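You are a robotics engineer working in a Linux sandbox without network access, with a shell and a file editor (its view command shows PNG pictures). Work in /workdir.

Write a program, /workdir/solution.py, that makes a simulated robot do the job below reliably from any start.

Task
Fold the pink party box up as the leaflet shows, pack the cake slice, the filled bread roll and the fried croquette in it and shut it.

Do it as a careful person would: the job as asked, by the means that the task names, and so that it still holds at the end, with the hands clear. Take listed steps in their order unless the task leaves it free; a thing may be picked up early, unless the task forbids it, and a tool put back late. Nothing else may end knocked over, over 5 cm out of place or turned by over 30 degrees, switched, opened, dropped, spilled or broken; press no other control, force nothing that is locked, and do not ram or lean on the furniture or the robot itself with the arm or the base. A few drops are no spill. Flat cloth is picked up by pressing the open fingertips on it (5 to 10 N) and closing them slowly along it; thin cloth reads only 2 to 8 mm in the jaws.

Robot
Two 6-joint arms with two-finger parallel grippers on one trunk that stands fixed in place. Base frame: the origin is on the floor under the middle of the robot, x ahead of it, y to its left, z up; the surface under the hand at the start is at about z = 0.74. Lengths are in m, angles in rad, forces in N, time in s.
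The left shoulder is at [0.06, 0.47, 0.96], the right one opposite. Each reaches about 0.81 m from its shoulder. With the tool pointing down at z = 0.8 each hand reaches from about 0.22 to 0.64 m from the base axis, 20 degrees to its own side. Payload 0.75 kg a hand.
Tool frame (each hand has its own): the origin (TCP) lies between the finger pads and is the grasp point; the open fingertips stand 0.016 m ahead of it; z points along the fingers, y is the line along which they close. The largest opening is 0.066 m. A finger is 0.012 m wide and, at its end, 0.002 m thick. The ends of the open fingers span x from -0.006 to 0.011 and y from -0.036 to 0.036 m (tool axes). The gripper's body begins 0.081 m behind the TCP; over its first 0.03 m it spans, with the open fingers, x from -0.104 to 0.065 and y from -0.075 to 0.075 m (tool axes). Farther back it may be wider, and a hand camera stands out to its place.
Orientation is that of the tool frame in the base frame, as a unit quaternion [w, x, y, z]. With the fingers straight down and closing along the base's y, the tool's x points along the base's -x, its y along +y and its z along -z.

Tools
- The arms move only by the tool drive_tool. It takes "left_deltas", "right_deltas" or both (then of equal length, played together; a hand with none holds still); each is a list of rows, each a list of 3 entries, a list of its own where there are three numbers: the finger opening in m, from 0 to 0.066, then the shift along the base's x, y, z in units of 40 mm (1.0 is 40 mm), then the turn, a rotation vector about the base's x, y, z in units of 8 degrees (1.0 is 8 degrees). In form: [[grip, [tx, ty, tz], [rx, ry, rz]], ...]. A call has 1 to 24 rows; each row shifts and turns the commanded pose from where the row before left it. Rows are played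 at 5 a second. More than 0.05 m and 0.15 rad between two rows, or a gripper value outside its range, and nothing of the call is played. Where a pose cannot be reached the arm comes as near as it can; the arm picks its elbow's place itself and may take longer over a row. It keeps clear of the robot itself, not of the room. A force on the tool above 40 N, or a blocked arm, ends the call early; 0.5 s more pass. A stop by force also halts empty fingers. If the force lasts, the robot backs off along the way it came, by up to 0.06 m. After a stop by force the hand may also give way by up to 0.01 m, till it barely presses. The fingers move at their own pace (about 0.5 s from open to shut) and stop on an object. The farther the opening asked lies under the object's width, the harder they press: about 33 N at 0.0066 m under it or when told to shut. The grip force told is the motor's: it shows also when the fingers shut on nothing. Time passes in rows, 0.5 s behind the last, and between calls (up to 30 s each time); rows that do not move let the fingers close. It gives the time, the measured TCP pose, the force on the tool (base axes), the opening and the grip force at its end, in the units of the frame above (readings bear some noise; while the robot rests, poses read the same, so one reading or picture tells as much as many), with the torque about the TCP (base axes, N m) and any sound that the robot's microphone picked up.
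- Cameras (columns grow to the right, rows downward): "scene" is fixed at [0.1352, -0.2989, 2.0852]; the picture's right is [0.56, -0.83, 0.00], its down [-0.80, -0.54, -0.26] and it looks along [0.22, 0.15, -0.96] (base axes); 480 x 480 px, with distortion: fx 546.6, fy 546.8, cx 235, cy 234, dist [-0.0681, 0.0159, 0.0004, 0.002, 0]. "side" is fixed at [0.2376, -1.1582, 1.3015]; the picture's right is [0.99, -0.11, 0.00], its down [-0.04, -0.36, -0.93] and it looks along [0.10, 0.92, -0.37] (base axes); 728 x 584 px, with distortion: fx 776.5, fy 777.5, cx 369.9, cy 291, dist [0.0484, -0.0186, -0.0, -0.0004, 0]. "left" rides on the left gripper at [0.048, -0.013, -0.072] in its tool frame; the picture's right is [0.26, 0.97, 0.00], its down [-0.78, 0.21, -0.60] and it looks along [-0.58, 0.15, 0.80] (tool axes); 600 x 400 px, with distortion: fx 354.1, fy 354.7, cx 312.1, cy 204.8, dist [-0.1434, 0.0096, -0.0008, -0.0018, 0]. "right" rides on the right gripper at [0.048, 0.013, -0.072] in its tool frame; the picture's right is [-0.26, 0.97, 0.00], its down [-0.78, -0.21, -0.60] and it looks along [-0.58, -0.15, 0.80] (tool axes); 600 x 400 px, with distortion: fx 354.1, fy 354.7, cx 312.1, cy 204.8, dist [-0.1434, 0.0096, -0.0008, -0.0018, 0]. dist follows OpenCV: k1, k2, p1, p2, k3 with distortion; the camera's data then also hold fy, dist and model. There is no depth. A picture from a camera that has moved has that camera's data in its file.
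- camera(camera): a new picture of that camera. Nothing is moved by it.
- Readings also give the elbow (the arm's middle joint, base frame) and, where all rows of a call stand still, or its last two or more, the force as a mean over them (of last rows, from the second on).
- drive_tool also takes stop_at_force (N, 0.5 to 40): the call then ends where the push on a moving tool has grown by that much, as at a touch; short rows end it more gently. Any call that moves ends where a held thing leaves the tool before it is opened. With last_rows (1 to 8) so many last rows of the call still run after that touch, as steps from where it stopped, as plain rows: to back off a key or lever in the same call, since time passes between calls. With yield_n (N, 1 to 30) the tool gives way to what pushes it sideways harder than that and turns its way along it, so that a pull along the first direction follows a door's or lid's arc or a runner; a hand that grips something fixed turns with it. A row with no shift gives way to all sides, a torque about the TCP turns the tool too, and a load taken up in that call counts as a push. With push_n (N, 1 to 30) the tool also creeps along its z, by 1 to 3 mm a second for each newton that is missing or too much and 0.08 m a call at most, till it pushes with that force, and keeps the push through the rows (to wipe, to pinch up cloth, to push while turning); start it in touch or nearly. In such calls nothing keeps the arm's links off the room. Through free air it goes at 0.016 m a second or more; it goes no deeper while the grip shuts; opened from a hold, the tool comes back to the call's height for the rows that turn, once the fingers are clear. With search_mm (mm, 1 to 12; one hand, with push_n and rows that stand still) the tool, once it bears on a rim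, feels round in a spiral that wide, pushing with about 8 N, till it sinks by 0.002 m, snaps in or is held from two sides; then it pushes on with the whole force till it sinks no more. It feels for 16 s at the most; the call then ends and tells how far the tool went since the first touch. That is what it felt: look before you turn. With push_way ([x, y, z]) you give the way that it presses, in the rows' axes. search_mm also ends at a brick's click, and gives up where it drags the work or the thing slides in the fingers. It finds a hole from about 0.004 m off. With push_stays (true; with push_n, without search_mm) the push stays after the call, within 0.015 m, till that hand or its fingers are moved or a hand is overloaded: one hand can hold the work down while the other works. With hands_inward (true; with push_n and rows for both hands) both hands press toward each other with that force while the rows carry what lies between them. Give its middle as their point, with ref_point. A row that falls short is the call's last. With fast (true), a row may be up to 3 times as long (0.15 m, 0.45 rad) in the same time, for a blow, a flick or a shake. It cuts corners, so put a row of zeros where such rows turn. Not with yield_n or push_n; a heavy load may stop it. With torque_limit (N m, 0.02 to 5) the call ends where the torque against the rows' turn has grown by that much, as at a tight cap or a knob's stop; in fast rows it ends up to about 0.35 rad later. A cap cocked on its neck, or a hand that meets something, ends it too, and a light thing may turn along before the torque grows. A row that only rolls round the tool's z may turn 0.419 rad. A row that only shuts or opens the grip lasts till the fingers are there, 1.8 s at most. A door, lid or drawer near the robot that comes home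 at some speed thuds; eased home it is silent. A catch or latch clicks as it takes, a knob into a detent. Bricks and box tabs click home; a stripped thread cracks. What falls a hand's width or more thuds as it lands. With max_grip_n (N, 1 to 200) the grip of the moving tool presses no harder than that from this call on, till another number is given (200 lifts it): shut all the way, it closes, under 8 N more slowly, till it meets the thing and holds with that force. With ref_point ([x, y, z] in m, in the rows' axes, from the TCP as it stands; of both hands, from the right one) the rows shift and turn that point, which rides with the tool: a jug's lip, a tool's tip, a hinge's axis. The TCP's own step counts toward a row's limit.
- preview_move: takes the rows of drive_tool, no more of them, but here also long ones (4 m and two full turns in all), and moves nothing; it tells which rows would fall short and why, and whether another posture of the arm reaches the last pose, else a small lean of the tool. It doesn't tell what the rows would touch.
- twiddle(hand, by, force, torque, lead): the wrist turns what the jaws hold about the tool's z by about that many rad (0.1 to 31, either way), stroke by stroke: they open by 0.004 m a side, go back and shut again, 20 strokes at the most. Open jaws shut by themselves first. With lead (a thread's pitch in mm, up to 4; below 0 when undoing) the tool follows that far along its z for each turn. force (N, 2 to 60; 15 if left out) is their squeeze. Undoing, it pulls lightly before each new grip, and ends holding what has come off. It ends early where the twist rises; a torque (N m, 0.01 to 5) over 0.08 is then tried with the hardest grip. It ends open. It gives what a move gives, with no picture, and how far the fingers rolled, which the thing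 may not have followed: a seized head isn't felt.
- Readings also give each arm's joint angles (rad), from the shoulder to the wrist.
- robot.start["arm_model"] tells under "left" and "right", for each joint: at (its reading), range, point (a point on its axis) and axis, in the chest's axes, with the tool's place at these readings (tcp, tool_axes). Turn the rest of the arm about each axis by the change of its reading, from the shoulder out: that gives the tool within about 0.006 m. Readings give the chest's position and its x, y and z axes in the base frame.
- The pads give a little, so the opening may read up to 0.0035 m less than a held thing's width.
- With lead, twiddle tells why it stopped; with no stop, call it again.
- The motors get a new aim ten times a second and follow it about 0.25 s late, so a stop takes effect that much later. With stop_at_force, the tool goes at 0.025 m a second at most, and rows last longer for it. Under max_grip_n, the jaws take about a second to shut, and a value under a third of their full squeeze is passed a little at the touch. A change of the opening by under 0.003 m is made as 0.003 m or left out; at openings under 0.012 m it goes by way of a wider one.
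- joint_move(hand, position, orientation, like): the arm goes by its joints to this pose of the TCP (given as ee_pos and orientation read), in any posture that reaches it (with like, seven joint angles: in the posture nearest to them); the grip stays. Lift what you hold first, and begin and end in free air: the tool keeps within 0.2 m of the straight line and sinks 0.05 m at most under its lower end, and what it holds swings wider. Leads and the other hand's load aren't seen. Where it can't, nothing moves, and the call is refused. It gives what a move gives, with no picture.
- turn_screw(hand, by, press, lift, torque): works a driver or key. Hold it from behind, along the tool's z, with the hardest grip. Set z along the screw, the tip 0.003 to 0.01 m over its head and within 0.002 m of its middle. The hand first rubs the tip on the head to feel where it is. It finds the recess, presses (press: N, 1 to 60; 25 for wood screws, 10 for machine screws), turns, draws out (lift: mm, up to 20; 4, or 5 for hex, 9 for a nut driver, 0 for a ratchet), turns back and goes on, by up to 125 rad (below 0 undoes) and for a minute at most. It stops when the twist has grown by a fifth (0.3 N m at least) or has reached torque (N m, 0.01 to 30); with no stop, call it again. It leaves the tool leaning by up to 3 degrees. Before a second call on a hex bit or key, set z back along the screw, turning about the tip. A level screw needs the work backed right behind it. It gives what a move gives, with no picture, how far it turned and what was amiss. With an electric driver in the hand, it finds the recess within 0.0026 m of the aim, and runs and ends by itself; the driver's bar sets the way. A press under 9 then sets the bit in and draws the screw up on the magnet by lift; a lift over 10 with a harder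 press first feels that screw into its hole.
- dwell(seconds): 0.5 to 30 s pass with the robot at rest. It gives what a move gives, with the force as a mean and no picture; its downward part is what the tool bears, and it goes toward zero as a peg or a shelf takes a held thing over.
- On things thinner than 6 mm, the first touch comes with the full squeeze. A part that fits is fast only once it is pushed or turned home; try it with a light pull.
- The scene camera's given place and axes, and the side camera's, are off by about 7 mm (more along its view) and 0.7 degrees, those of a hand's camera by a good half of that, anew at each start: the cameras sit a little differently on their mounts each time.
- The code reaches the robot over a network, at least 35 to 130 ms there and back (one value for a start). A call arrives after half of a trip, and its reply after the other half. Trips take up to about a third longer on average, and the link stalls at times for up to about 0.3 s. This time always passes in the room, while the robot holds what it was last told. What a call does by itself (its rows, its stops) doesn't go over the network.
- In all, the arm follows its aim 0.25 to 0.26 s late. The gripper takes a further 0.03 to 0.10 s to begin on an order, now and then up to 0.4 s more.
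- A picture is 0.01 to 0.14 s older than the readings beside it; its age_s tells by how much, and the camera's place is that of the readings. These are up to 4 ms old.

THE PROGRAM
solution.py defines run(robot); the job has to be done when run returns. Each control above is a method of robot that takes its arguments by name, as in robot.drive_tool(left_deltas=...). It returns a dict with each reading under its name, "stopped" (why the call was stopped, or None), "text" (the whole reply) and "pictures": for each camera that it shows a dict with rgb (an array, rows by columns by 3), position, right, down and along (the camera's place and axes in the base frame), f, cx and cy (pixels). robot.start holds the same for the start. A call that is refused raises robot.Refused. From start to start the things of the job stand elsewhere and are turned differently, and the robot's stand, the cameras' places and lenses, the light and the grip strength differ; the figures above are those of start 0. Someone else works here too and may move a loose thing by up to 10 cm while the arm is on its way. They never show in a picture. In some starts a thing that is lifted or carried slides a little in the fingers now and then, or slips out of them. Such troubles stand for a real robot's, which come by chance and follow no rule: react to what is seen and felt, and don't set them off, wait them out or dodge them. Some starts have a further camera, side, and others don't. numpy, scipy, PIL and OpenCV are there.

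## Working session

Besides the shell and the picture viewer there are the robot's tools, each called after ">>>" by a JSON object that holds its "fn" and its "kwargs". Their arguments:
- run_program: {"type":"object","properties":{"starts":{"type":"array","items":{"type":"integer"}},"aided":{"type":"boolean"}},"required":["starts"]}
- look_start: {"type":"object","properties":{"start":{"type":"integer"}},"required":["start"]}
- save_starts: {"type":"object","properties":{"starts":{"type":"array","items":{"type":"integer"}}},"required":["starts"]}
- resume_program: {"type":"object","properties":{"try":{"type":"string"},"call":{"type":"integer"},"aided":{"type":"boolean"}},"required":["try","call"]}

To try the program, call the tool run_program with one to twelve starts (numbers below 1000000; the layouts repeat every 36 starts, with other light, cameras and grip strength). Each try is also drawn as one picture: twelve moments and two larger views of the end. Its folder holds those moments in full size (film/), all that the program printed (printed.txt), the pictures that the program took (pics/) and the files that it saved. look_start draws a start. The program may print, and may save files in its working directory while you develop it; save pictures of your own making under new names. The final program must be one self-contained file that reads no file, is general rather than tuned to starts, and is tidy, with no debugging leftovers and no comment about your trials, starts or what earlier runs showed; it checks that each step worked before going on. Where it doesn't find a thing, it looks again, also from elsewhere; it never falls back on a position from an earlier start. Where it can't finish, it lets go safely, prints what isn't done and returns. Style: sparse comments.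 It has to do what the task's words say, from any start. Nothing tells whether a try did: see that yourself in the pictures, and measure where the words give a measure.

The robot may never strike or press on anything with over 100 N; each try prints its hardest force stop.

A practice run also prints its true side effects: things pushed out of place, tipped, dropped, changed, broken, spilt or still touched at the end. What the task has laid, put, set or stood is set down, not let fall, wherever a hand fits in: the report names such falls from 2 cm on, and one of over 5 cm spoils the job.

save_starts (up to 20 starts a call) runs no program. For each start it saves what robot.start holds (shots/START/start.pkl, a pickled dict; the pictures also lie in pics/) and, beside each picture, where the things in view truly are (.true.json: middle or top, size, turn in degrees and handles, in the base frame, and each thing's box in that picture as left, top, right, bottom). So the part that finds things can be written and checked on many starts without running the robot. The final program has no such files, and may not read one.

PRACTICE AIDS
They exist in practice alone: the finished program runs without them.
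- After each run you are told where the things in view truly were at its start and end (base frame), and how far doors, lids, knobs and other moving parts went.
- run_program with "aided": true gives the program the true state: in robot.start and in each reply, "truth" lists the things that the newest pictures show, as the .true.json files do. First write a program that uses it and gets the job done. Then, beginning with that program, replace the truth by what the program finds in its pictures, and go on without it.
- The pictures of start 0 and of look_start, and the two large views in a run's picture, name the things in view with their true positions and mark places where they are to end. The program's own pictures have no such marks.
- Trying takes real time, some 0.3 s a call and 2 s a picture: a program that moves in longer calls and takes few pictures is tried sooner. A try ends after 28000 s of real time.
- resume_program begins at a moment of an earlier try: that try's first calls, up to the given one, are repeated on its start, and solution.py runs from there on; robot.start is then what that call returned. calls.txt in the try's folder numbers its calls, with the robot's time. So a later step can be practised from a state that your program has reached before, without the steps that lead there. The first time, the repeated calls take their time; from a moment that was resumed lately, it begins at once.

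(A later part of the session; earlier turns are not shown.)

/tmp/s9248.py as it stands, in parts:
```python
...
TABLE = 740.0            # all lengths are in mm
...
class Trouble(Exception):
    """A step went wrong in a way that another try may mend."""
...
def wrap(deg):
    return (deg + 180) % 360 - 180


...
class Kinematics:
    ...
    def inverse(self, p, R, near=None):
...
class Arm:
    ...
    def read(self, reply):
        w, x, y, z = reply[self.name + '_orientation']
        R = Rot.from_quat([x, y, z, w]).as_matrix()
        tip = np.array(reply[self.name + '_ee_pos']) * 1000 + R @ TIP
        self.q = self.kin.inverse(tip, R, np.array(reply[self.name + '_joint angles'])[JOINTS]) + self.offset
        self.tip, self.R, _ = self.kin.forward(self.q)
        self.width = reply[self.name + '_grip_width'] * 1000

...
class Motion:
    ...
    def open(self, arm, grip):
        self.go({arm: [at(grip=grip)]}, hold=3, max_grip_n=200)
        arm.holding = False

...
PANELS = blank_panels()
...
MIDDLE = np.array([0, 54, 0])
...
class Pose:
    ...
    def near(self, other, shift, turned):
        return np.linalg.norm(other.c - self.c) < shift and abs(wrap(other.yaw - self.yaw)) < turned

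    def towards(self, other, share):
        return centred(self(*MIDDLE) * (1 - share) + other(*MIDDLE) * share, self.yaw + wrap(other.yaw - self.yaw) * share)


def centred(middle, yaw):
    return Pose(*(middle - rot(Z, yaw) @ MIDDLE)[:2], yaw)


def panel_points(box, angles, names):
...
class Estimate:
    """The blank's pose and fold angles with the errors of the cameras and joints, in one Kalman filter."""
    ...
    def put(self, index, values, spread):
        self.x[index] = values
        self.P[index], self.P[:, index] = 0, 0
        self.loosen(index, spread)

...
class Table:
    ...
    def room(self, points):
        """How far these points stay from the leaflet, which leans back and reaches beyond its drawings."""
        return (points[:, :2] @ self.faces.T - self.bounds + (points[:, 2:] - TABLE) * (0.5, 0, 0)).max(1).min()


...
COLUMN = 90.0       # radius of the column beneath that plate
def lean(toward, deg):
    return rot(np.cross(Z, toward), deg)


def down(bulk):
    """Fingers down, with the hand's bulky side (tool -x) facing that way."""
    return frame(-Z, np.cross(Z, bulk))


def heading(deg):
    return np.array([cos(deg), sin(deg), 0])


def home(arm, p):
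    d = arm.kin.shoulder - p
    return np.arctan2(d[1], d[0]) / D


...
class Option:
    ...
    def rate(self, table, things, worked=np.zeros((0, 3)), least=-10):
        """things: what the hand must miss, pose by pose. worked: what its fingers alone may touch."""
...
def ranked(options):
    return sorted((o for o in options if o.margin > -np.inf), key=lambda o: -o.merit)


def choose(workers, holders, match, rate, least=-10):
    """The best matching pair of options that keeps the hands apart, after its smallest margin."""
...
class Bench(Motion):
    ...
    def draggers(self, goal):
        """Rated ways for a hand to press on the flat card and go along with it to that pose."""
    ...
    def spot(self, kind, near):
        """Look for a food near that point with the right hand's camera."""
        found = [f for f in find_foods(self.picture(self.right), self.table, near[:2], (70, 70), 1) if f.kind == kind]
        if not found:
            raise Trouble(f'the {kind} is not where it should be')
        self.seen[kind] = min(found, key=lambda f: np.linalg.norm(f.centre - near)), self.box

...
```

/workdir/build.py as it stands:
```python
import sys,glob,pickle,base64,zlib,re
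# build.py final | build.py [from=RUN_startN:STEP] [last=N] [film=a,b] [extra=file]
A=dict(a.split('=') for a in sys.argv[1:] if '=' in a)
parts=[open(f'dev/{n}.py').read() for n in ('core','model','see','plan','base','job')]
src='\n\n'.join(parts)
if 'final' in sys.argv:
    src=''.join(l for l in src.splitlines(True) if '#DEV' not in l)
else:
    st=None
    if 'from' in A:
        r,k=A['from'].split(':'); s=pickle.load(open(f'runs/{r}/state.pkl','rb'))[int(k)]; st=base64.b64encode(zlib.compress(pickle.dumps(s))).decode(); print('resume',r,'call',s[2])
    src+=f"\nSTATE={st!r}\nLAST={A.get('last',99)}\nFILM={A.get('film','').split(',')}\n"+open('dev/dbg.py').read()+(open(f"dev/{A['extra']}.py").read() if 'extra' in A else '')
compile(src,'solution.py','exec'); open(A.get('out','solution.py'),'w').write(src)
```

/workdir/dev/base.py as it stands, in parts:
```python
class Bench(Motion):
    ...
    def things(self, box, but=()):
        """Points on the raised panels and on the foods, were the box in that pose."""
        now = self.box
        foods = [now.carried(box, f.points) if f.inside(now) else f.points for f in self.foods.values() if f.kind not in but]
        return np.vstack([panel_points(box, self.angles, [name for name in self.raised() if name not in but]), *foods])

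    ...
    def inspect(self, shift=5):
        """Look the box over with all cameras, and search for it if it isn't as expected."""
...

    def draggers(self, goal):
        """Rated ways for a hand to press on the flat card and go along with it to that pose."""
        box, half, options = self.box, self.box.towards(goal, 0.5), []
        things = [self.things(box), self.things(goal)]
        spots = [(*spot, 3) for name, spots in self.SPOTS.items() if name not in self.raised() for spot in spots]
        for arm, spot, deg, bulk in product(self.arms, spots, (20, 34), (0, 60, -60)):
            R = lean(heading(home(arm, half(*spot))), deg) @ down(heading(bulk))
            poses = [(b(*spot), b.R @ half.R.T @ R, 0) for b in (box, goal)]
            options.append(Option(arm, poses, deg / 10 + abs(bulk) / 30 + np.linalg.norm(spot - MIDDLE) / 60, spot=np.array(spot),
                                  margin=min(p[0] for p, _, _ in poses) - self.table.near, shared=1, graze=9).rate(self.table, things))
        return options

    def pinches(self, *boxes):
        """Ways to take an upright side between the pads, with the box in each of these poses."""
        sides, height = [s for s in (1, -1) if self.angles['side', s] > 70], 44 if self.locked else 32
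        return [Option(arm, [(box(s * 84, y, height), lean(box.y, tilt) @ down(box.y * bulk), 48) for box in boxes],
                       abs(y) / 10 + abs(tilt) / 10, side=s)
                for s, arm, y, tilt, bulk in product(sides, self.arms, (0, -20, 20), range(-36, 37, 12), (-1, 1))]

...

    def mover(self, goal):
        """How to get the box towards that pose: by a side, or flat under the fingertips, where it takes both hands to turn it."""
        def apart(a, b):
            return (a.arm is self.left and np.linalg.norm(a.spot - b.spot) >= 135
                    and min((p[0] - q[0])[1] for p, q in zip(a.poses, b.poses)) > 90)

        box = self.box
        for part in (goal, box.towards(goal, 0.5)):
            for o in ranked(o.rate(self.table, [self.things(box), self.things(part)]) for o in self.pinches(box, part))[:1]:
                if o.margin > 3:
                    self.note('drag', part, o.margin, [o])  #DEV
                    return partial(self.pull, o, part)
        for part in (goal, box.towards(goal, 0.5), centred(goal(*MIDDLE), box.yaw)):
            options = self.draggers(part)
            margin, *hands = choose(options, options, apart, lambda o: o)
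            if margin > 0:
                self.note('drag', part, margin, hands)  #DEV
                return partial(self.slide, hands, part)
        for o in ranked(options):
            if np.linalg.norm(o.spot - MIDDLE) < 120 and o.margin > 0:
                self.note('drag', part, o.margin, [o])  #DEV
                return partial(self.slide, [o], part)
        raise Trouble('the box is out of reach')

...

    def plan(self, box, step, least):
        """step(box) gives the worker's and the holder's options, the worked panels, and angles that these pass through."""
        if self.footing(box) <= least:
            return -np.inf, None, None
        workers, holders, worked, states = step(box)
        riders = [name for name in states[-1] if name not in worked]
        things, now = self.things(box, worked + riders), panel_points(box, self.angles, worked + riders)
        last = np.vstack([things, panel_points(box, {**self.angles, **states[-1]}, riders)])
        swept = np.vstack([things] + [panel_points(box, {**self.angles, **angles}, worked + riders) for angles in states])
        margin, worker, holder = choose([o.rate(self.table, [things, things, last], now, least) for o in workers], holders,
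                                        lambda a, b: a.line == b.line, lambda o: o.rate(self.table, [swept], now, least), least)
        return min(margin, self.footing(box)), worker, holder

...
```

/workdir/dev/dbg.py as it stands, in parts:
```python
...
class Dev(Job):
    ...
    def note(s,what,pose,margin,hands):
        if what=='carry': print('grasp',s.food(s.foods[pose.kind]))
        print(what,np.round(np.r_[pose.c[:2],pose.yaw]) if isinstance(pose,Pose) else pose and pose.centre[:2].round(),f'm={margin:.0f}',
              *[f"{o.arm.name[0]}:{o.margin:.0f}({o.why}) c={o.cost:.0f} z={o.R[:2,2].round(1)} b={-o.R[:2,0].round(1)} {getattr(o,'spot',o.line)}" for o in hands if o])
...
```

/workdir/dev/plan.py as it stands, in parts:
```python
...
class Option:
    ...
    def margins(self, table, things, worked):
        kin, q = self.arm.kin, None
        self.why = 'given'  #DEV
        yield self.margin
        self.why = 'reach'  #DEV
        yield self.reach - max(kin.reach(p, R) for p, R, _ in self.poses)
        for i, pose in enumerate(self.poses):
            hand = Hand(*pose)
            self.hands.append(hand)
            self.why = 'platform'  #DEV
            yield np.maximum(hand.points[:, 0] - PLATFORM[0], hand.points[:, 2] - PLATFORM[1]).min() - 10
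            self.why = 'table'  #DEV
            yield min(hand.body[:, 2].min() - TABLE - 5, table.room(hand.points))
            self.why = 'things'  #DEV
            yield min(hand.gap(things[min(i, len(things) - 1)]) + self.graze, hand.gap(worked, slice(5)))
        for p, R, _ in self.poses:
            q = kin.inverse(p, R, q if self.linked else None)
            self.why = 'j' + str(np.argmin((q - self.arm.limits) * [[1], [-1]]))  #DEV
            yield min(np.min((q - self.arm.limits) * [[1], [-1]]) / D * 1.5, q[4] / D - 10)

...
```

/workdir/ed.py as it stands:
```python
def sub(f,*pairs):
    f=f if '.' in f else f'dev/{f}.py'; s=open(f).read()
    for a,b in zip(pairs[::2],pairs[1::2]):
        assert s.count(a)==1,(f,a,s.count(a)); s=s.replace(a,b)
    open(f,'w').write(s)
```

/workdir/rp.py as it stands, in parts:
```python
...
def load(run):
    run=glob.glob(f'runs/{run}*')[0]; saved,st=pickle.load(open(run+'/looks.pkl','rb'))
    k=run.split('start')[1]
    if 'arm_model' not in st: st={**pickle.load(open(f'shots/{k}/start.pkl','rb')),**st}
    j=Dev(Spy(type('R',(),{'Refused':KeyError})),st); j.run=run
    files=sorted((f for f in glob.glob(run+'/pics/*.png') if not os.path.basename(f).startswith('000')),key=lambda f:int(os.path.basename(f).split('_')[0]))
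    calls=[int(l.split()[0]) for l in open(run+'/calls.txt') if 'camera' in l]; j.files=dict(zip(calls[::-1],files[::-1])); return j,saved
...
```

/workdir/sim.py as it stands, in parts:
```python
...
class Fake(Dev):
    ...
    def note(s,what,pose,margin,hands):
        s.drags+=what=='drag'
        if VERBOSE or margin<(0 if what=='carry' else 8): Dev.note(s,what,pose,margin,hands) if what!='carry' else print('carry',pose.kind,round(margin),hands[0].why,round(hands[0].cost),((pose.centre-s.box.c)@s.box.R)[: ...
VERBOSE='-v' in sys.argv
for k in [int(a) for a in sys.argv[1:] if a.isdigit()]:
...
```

```bash
cd /workdir && export OMP_NUM_THREADS=1 && python3 - <<'EOF'
from ed import sub
sub('base',"""product(self.arms, spots, (20, 34), (0, 60, -60)):
            R = lean(heading(home(arm, half(*spot))), deg) @ down(heading(bulk))""","""product(self.arms, spots, (20, 34), (0, 50, -50, 100, -100)):
            way = home(arm, half(*spot))
            R = lean(heading(way), deg) @ down(-heading(way + bulk))""")
EOF
cat > hub.py <<'EOF'
import sys
sys.argv=[sys.argv[0]]+['x']
src=open('sim.py').read().split("VERBOSE='-v'")[0]; exec(src); VERBOSE=False
j=Fake(3); j.seen={}
def apart(a, b):
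    return (a.arm is j.left and np.linalg.norm(a.spot - b.spot) >= 135 and min((p[0] - q[0])[1] for p, q in zip(a.poses, b.poses)) > 90)
for hub in ((330,100),(320,120),(310,120),(310,140),(310,160),(330,160),(400,80),(400,140)):
    o=''
    for y0,y1 in ((180,135),(160,115),(135,90),(115,70),(90,45),(70,25),(160,205),(205,250),(228,273),(250,295),(273,318),(295,340)):
        h=np.r_[hub,TABLE]; b=centred(h,y0); j.estimate.put(Estimate.BOX,np.r_[b.c[:2],y0],1)
        op=j.draggers(centred(h,y1)); m,l,r=choose(op,op,apart,lambda o:o)
        o+=f' {y0}>{y1}:{m:.0f}'+(f'({l.why[:4]}{l.margin:.0f},{r.why[:4]}{r.margin:.0f})' if l and m<3 else '')
    print(hub,round(j.table.room(h[None])),round(np.hypot(*hub)-86),o,flush=True)
EOF
time python3 hub.py
```

```text
(330, 100) 234 259  180>135:-inf 160>115:3 135>90:11 115>70:4 90>45:8 70>25:-2(j711,reac-2) 160>205:6 205>250:-inf 228>273:-inf 250>295:-inf 273>318:-2(j711,plat-2) 295>340:10
(320, 120) 246 256  180>135:-inf 160>115:2(j82,plat3) 135>90:10 115>70:-inf 90>45:-1(j75,plat-1) 70>25:9 160>205:-2(j77,plat-2) 205>250:-inf 228>273:-inf 250>295:-inf 273>318:-inf 295>340:8
(310, 120) 256 246  180>135:-inf 160>115:-4(j83,reac-4) 135>90:9 115>70:-inf 90>45:-10(j75,plat-10) 70>25:-6(j78,reac-6) 160>205:-inf 205>250:-inf 228>273:-inf 250>295:-inf 273>318:-inf 295>340:7
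(310, 140) 258 254  180>135:-inf 160>115:-6(j80,plat-6) 135>90:8 115>70:-inf 90>45:-inf 70>25:7 160>205:-inf 205>250:-inf 228>273:-inf 250>295:-inf 273>318:-inf 295>340:5
(310, 160) 260 263  180>135:-inf 160>115:-inf 135>90:3 115>70:-inf 90>45:-inf 70>25:1(j75,j71) 160>205:-inf 205>250:-inf 228>273:-inf 250>295:-inf 273>318:-inf 295>340:-inf
(330, 160) 240 281  180>135:-inf 160>115:1(j81,reac1) 135>90:-4(j79,reac-4) 115>70:-inf 90>45:4 70>25:-8(j77,reac-8) 160>205:5 205>250:-inf 228>273:-inf 250>295:-inf 273>318:-3(j76,plat-3) 295>340:5
(400, 80) 162 322  180>135:16 160>115:12 135>90:8 115>70:10 90>45:15 70>25:15 160>205:18 205>250:9 228>273:8 250>295:-inf 273>318:19 295>340:17
(400, 140) 168 338  180>135:11 160>115:9 135>90:-inf 115>70:4 90>45:10 70>25:10 160>205:15 205>250:-3(j76,reac-3) 228>273:-inf 250>295:-inf 273>318:13 295>340:12
real	0m13.149s
user	0m13.078s
sys	0m0.064s
```

```bash
cd /workdir && export OMP_NUM_THREADS=1 && cat > hub2.py <<'EOF'
import sys
sys.argv=[sys.argv[0]]+['x']
src=open('sim.py').read().split("VERBOSE='-v'")[0]; exec(src); VERBOSE=False
j=Fake(3); j.seen={}
h=np.r_[310,140,TABLE]; y0,y1=115,70
b=centred(h,y0); j.estimate.put(Estimate.BOX,np.r_[b.c[:2],y0],1)
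op=j.draggers(centred(h,y1))
from collections import defaultdict
d=defaultdict(list)
for o in op: d[o.arm.name,tuple(o.spot[:2]),tuple(o.poses[0][0][:2].round()),tuple(o.poses[1][0][:2].round())].append(f'{o.margin:.0f}{o.why}'.replace('-inf','~').replace('platform','P').replace('reach','R'))
for k,v in d.items(): print(k[0],np.array(k[1:]).ravel(),*v)
for o in op:
    if o.arm is j.left and o.spot[0]==105: print([ (j.left.kin.inverse(p,R)/D).round() for p,R,_ in o.poses])
EOF
python3 hub2.py
```

```text
left [  0.  15. 345. 156. 347. 127.] 8j7 7j7 8j7 7j11 7j7 ~j7 ~j5 ~j7 ~j5 ~j7
left [  0. -30. 386. 175. 389. 111.] 9j7 8j7 9j7 8j11 9j7 ~j7 ~j5 ~j7 ~j5 ~j7
left [  0.  90. 277. 125. 276. 152.] ~j3 ~P ~P ~P ~P ~P ~P ~P ~P ~P
left [  0. 165. 209.  93. 206. 178.] ~P ~P ~P ~P ~P ~P ~P ~P ~P ~P
left [  0. 230. 150.  66. 145. 200.] ~given ~given ~given ~given ~given ~given ~given ~given ~given ~given
left [   0. -100.  450.  205.  455.   87.] 12j7 11j7 12j7 11j11 11j7 ~j7 ~j11 ~j7 ~j5 ~j7
left [   0. -165.  508.  233.  516.   65.] 16j7 16j7 16j7 15j7 16j7 ~j7 ~j11 ~j7 ~j7 ~j7
left [105.   0. 315. 258. 397. 220.] ~j3 ~j11 ~j3 ~j3 ~j3 ~j3 ~j3 ~j3 ~j3 ~j3
left [-105.    0.  403.   68.  325.   23.] 18j7 18j7 18j7 18j7 17P ~j7 ~j11 ~j7 ~j5 ~j7
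right [  0.  15. 345. 156. 347. 127.] ~R ~R ~R ~R ~R 6j7 7j7 6j7 2P 6j7
right [  0. -30. 386. 175. 389. 111.] ~R ~R ~R ~R ~R ~R ~R ~R ~R ~R
right [  0.  90. 277. 125. 276. 152.] ~P ~P -6P ~P ~P ~P ~P ~P ~P ~P
right [  0. 165. 209.  93. 206. 178.] ~P ~P ~P ~P ~P ~P ~P ~P ~P ~P
right [  0. 230. 150.  66. 145. 200.] ~given ~given ~given ~given ~given ~given ~given ~given ~given ~given
right [   0. -100.  450.  205.  455.   87.] ~R ~R ~R ~R ~R ~R ~R ~R ~R ~R
right [   0. -165.  508.  233.  516.   65.] ~R ~R ~R ~R ~R ~R ~R ~R ~R ~R
right [105.   0. 315. 258. 397. 220.] ~R ~R ~R ~R ~R ~R ~R ~R ~R ~R
right [-105.    0.  403.   68.  325.   23.] 13j7 13j7 13j7 8P 13j7 ~j7 ~j5 ~j7 ~P ~j7
[array([ 46.,  19., 139., -63.,  12.,  93.]), array([ 32.,  27., 120.,  31.,  17., -56.])]
[array([ 46.,  19., 139., -65.,  12., 144.]), array([ 32.,  28., 120.,  32.,  18.,  -6.])]
[array([ 47.,  19., 138., -63.,  12.,  44.]), array([  32.,   27.,  120.,   31.,   17., -106.])]
[array([  46.,   19.,  139.,  -67.,   11., -163.]), array([ 32.,  28., 120.,  32.,  17.,  43.])]
[array([ 47.,  19., 139., -65.,  12.,  -4.]), array([  32.,   27.,  121.,   32.,   17., -157.])]
[array([  53.,   22.,  146., -126.,   25.,  162.]), array([  28.,   28.,  129.,  110.,   18., -137.])]
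[array([  52.,   22.,  146., -127.,   26., -147.]), array([ 28.,  28., 128., 109.,  18., -87.])]
[array([  53.,   22.,  146., -125.,   25.,  112.]), array([ 28.,  28., 129., 111.,  18., 172.])]
[array([  52.,   22.,  147., -128.,   26.,  -96.]), array([ 28.,  28., 129., 110.,  18., -38.])]
[array([  54.,   22.,  146., -125.,   26.,   62.]), array([ 28.,  28., 129., 113.,  18., 120.])]
```

```bash
cd /workdir && export OMP_NUM_THREADS=1 && python3 - <<'EOF'
from ed import sub
sub('base',"(20, 34), (0, 50, -50, 100, -100))","(6, 20, 34), (0, 70, -70))")
EOF
time python3 hub.py
```

```text
(330, 100) 234 259  180>135:16 160>115:12 135>90:11 115>70:20 90>45:24 70>25:-3(j730,reac-3) 160>205:20 205>250:16 228>273:1(plat1,j717) 250>295:-inf 273>318:16 295>340:22
(320, 120) 246 256  180>135:9 160>115:2(j718,plat2) 135>90:13 115>70:17 90>45:17 70>25:11 160>205:15 205>250:16 228>273:-9(plat-9,j717) 250>295:-inf 273>318:5 295>340:21
(310, 120) 256 246  180>135:9 160>115:-2(j717,reac-2) 135>90:12 115>70:16 90>45:8 70>25:-7(j727,reac-7) 160>205:5 205>250:15 228>273:-inf 250>295:-inf 273>318:-4(j725,plat-4) 295>340:19
(310, 140) 258 254  180>135:-1(j812,plat-1) 160>115:-9(j716,plat-9) 135>90:10 115>70:13 90>45:7 70>25:8 160>205:5 205>250:13 228>273:-inf 250>295:-inf 273>318:-5(j724,plat-5) 295>340:19
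(310, 160) 260 263  180>135:-2(j811,plat-2) 160>115:-8(j715,plat-8) 135>90:3(j724,j73) 115>70:13 90>45:3(j719,reac3) 70>25:1(j724,j71) 160>205:3(j721,reac3) 205>250:9 228>273:-inf 250>295:-inf 273>318:-6(j722,plat-6) 295>340:13
(330, 160) 240 281  180>135:4 160>115:0(j718,reac0) 135>90:-5(j726,reac-5) 115>70:14 90>45:7 70>25:-9(j726,reac-9) 160>205:6 205>250:5 228>273:-1(plat-0,j7-1) 250>295:-inf 273>318:4 295>340:14
(400, 80) 162 322  180>135:20 160>115:23 135>90:17 115>70:10 90>45:21 70>25:25 160>205:23 205>250:18 228>273:22 250>295:23 273>318:23 295>340:18
(400, 140) 168 338  180>135:17 160>115:13 135>90:8 115>70:4 90>45:15 70>25:20 160>205:22 205>250:-4(j722,reac-4) 228>273:4 250>295:18 273>318:16 295>340:12
real	0m12.820s
user	0m12.722s
sys	0m0.064s
```

```bash
cd /workdir && python3 - <<'EOF'
import json,glob
for k in (3,13,34,5):
    T={}
    for f in glob.glob(f'shots/{k}/pics/*.true.json'):
        for t in json.load(open(f))['things']: T[t['name']]=t
    for n,t in T.items():
        if 'pink' not in n and not any(w in n for w in('cake','roll','croq')): print(k,{a:b for a,b in t.items() if a!='box'})
EOF
ls runs/071_start3; grep -i leaflet runs/071_start3/*.txt | head
```

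```text
34 {'name': 'party box leaflet', 'centre': [0.618, 0.112, 0.873], 'size': [0.42, 0.193, 0.265], 'yaw': -94.0, 'tilt': 0, 'foot_top_z': [0.74, 1.005]}
5 {'name': 'party box leaflet', 'centre': [0.66, 0.38, 0.873], 'size': [0.42, 0.193, 0.265], 'yaw': -103.0, 'tilt': 0, 'foot_top_z': [0.74, 1.005]}
calls.txt
film
film.png
log.txt
looks.pkl
moves.pkl
pics
printed.txt
solution.py
state.pkl
```

View /workdir/shots/3/pics/000_scene.png

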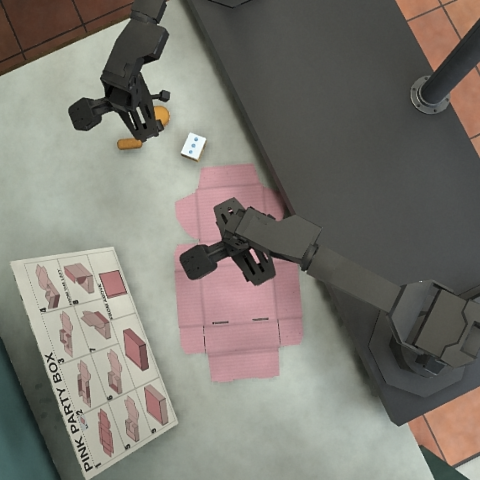

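```bash
cd /workdir && export OMP_NUM_THREADS=1 && python3 - <<'EOF'
from ed import sub
s=open('dev/base.py').read()
a=s.index('    def mover(self, goal):'); b=s.index('    def plan(self, box, step, least):')
s=s[:a]+'''    def mover(self, box, goal, least=0):
        """A way to move the box between these poses: by a side, or flat under the fingertips, where it takes both hands to turn it."""
        def apart(a, b):
            return (a.arm is self.left and np.linalg.norm(a.spot - b.spot) >= 135
                    and min((p[0] - q[0])[1] for p, q in zip(a.poses, b.poses)) > 90)

        for o in ranked(o.rate(self.table, [self.things(box), self.things(goal)]) for o in self.pinches(box, goal))[:1]:
            if o.margin > least + 3:
                self.note('drag', goal, o.margin, [o])  #DEV
                return partial(self.pull, o, goal)
        options = self.draggers(box, goal)
        margin, *hands = choose(options, options, apart, lambda o: o)
        if margin > least:
            self.note('drag', goal, margin, hands)  #DEV
            return partial(self.slide, hands, goal)
        for o in ranked(options) if goal.yaw == box.yaw else ():
            if np.linalg.norm(o.spot - MIDDLE) < 120 and o.margin > least:
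                self.note('drag', goal, o.margin, [o])  #DEV
                return partial(self.slide, [o], goal)

    def clearance(self, box, goal):
        """How far the card stays from the leaflet and from the robot's column on its way between these poses."""
        points = np.vstack([panel_points(box.towards(goal, t), self.angles, PANELS) for t in (0.3, 0.6, 1)])
        return min(self.table.room(points), np.hypot(*points.T[:2]).min() - COLUMN)

    def turning_place(self, spin):
        """Where there is both room and reach to turn the box by that much."""
        turns = [[centred(np.array([x, y, TABLE]), self.box.yaw + a) for a in (0, spin)]
                 for x in range(400, 299, -10) for y in range(60, 161, 20)]
        turns.sort(key=lambda t: np.linalg.norm(t[0](*MIDDLE)[:2] - (400, 80)) / 10 - min(self.clearance(*t), 10))
        return next((t for t in turns[:20] if self.mover(*t)), turns[0])

    def drag(self, goal):
        """Move the box towards that pose; a wide turn is made in parts."""
        box = self.box
        spin = wrap(goal.yaw - box.yaw)
        if abs(spin) > 55:
            start, end = self.turning_place(45 * np.sign(spin))
            goal = end if box.near(start, 45, 1) else start
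        elif self.clearance(box, goal) < -8:
            goal = centred(goal(*MIDDLE), box.yaw)
        half, level = box.towards(goal, 0.5), centred(goal(*MIDDLE), box.yaw)
        for part, least in [(goal, 0), (half, 0)] + [(level, 0)] * (not box.near(level, 15, 1)) + [(half, -8)]:
            move = self.mover(box, part, least)
            if move:
                move()
                return self.inspect(0)
        raise Trouble('the box is out of reach')

'''+s[b:]
open('dev/base.py','w').write(s)
sub('base',"def draggers(self, goal):","def draggers(self, box, goal):","box, half, options = self.box, self.box.towards(goal, 0.5), []","half, options = box.towards(goal, 0.5), []")
sub('sim.py',"s.drags+=what=='drag'","if what=='drag' and sys._getframe(2).f_code.co_name!='drag': return\n        s.drags+=what=='drag'")
sub('dbg',"""        if what=='carry': print('grasp'""","""        if what=='drag' and sys._getframe(2).f_code.co_name=='<genexpr>': return
        if what=='carry': print('grasp'""")
EOF
(timeout 500 python3 sim.py 3 -p -v | cut -c1-200 | uniq -c | head -50) & (timeout 500 python3 sim.py 27 29 -p | cut -c1-200 | uniq -c | head -40 > /tmp/o2); wait; cat /tmp/o2
```

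```text
      1 --- 3 near 182 right -500
      1 == find the things 0
      1 == clear the table 0
      1 carry bread roll 26 j7 0 [-169.  464.] z=[0. 0.] b=[ 1. -0.] z=[0. 0.] b=[ 1. -0.]
      1 carry croquette 31 j5 0 [-263.  430.] z=[0. 0.] b=[-0.9  0.3] z=[0. 0.] b=[-1.  0.]
      1 carry cake slice 18 platform 2 [-75. 498.] z=[-0.2 -0.1] b=[0.7 0.7] z=[-0.2  0. ] b=[ 1. -0.]
      1 == fold up a side 14
      1 goal [360. 135.  12.] m=17
      1 drag [367. 201. 138.] m=14 l:19(j7) c=3 z=[ 0.1 -0. ] b=[ 1.  -0.3] [   0 -100    3] r:14(platform) c=6 z=[0.1 0.5] b=[1.  0.1] [ 0 90  3]
      1 drag [369. 184. 115.] m=7 l:28(j7) c=4 z=[ 0.1 -0. ] b=[ 1.  -0.2] [   0 -165    3] r:7(reach) c=5 z=[0.1 0.3] b=[1.  0.2] [ 0 90  3]
      1 drag [361. 142.  70.] m=14 l:14(j8) c=3 z=[ 0.1 -0. ] b=[ 1.  -0.2] [105   0   3] r:14(j7) c=5 z=[0.1 0.6] b=[0.1 0.8] [-105    0    3]
      1 drag [351.  62.  70.] m=21 l:23(j7) c=3 z=[ 0.1 -0.1] b=[ 0.8 -0.6] [105   0   3] r:21(j7) c=3 z=[0.1 0.1] b=[0.5 0.9] [-105    0    3]
      1 drag [323.  31.  25.] m=17 l:29(j7) c=3 z=[ 0.1 -0. ] b=[ 0.9 -0.4] [105   0   3] r:17(j7) c=7 z=[0.1 0.3] b=[1.  0.1] [   0 -100    3]
      1 drag [360. 135.  12.] m=27 l:27(j7) c=1 z=[ 0.1 -0.1] b=[ 0.7 -0.7] [ 0 15  3] r:28(j7) c=4 z=[0.1 0.1] b=[0.6 0.8] [   0 -165    3]
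      1 plan [360. 135.  12.] m=17 l:17(things) c=2 z=[-0.1 -0.4] b=[-0.5  0.8] 0 r:24(j7) c=7 z=[-0.1  0.6] b=[-0.3  0.8] 0
      1 == raise the back wall 23
      1 goal [385.  10.   0.] m=19
      1 drag [385.  10.   0.] m=26 r:26(things) c=0 z=[0. 0.] b=[ 0. -1.] 0
      1 plan [385.  10.   0.] m=19 l:30(j11) c=0 z=[0. 0.] b=[-0.  1.] 0 r:19(things) c=2 z=[-0.2  0.3] b=[ 0.3 -0.9] 0
      1 == pack the croquette 26
      1 plan [385.  10.   0.] m=22 l:22(j7) c=0 z=[ 0.  -0.6] b=[ 1. -0.] 0 r:27(j7) c=0 z=[0.  0.8] b=[ 1. -0.] 0
      1 carry croquette 7 things 0 [ 8. 41.] z=[0. 0.] b=[-1.  0.] z=[0.  0.4] b=[-1.  0.]
      1 == pack the bread roll 29
      1 plan [385.  10.   0.] m=22 l:22(j7) c=0 z=[ 0.  -0.6] b=[ 1. -0.] 0 r:27(j7) c=0 z=[0.  0.8] b=[ 1. -0.] 0
      1 carry bread roll 8 things 0 [-39.  -2.] z=[0. 0.] b=[-1.  0.] z=[0. 0.] b=[-1. -0.]
      1 == pack the cake slice 41
      1 plan [385.  10.   0.] m=22 l:22(j7) c=0 z=[ 0.  -0.6] b=[ 1. -0.] 0 r:27(j7) c=0 z=[0.  0.8] b=[ 1. -0.] 0
      1 carry cake slice 5 reach 3 [ 30. -10.] z=[0. 0.] b=[-1.  0.] z=[0. 0.] b=[-1.  0.]
      1    ! carry rreach=-1.9
      1 == shut the lid 43
      1 plan [385.  10.   0.] m=22 l:22(j7) c=0 z=[ 0.  -0.6] b=[ 1. -0.] 0 r:27(j7) c=0 z=[0.  0.8] b=[ 1. -0.] 0
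      1 --- 3: drags 7 robot 399s cpu 44s
      1 --- 27 near 282 right -452
      1    ! carry rreach=-1.8
      1 --- 27: drags 6 robot 402s cpu 39s
      1 --- 29 near 286 right -448
      1    ! carry rreach=-2.0
      1 --- 29: drags 6 robot 389s cpu 39s
```

```bash
cd /workdir && python3 build.py && rm -rf old/dev_072 && cp -r dev old/dev_072
```

```text
(no output)
```

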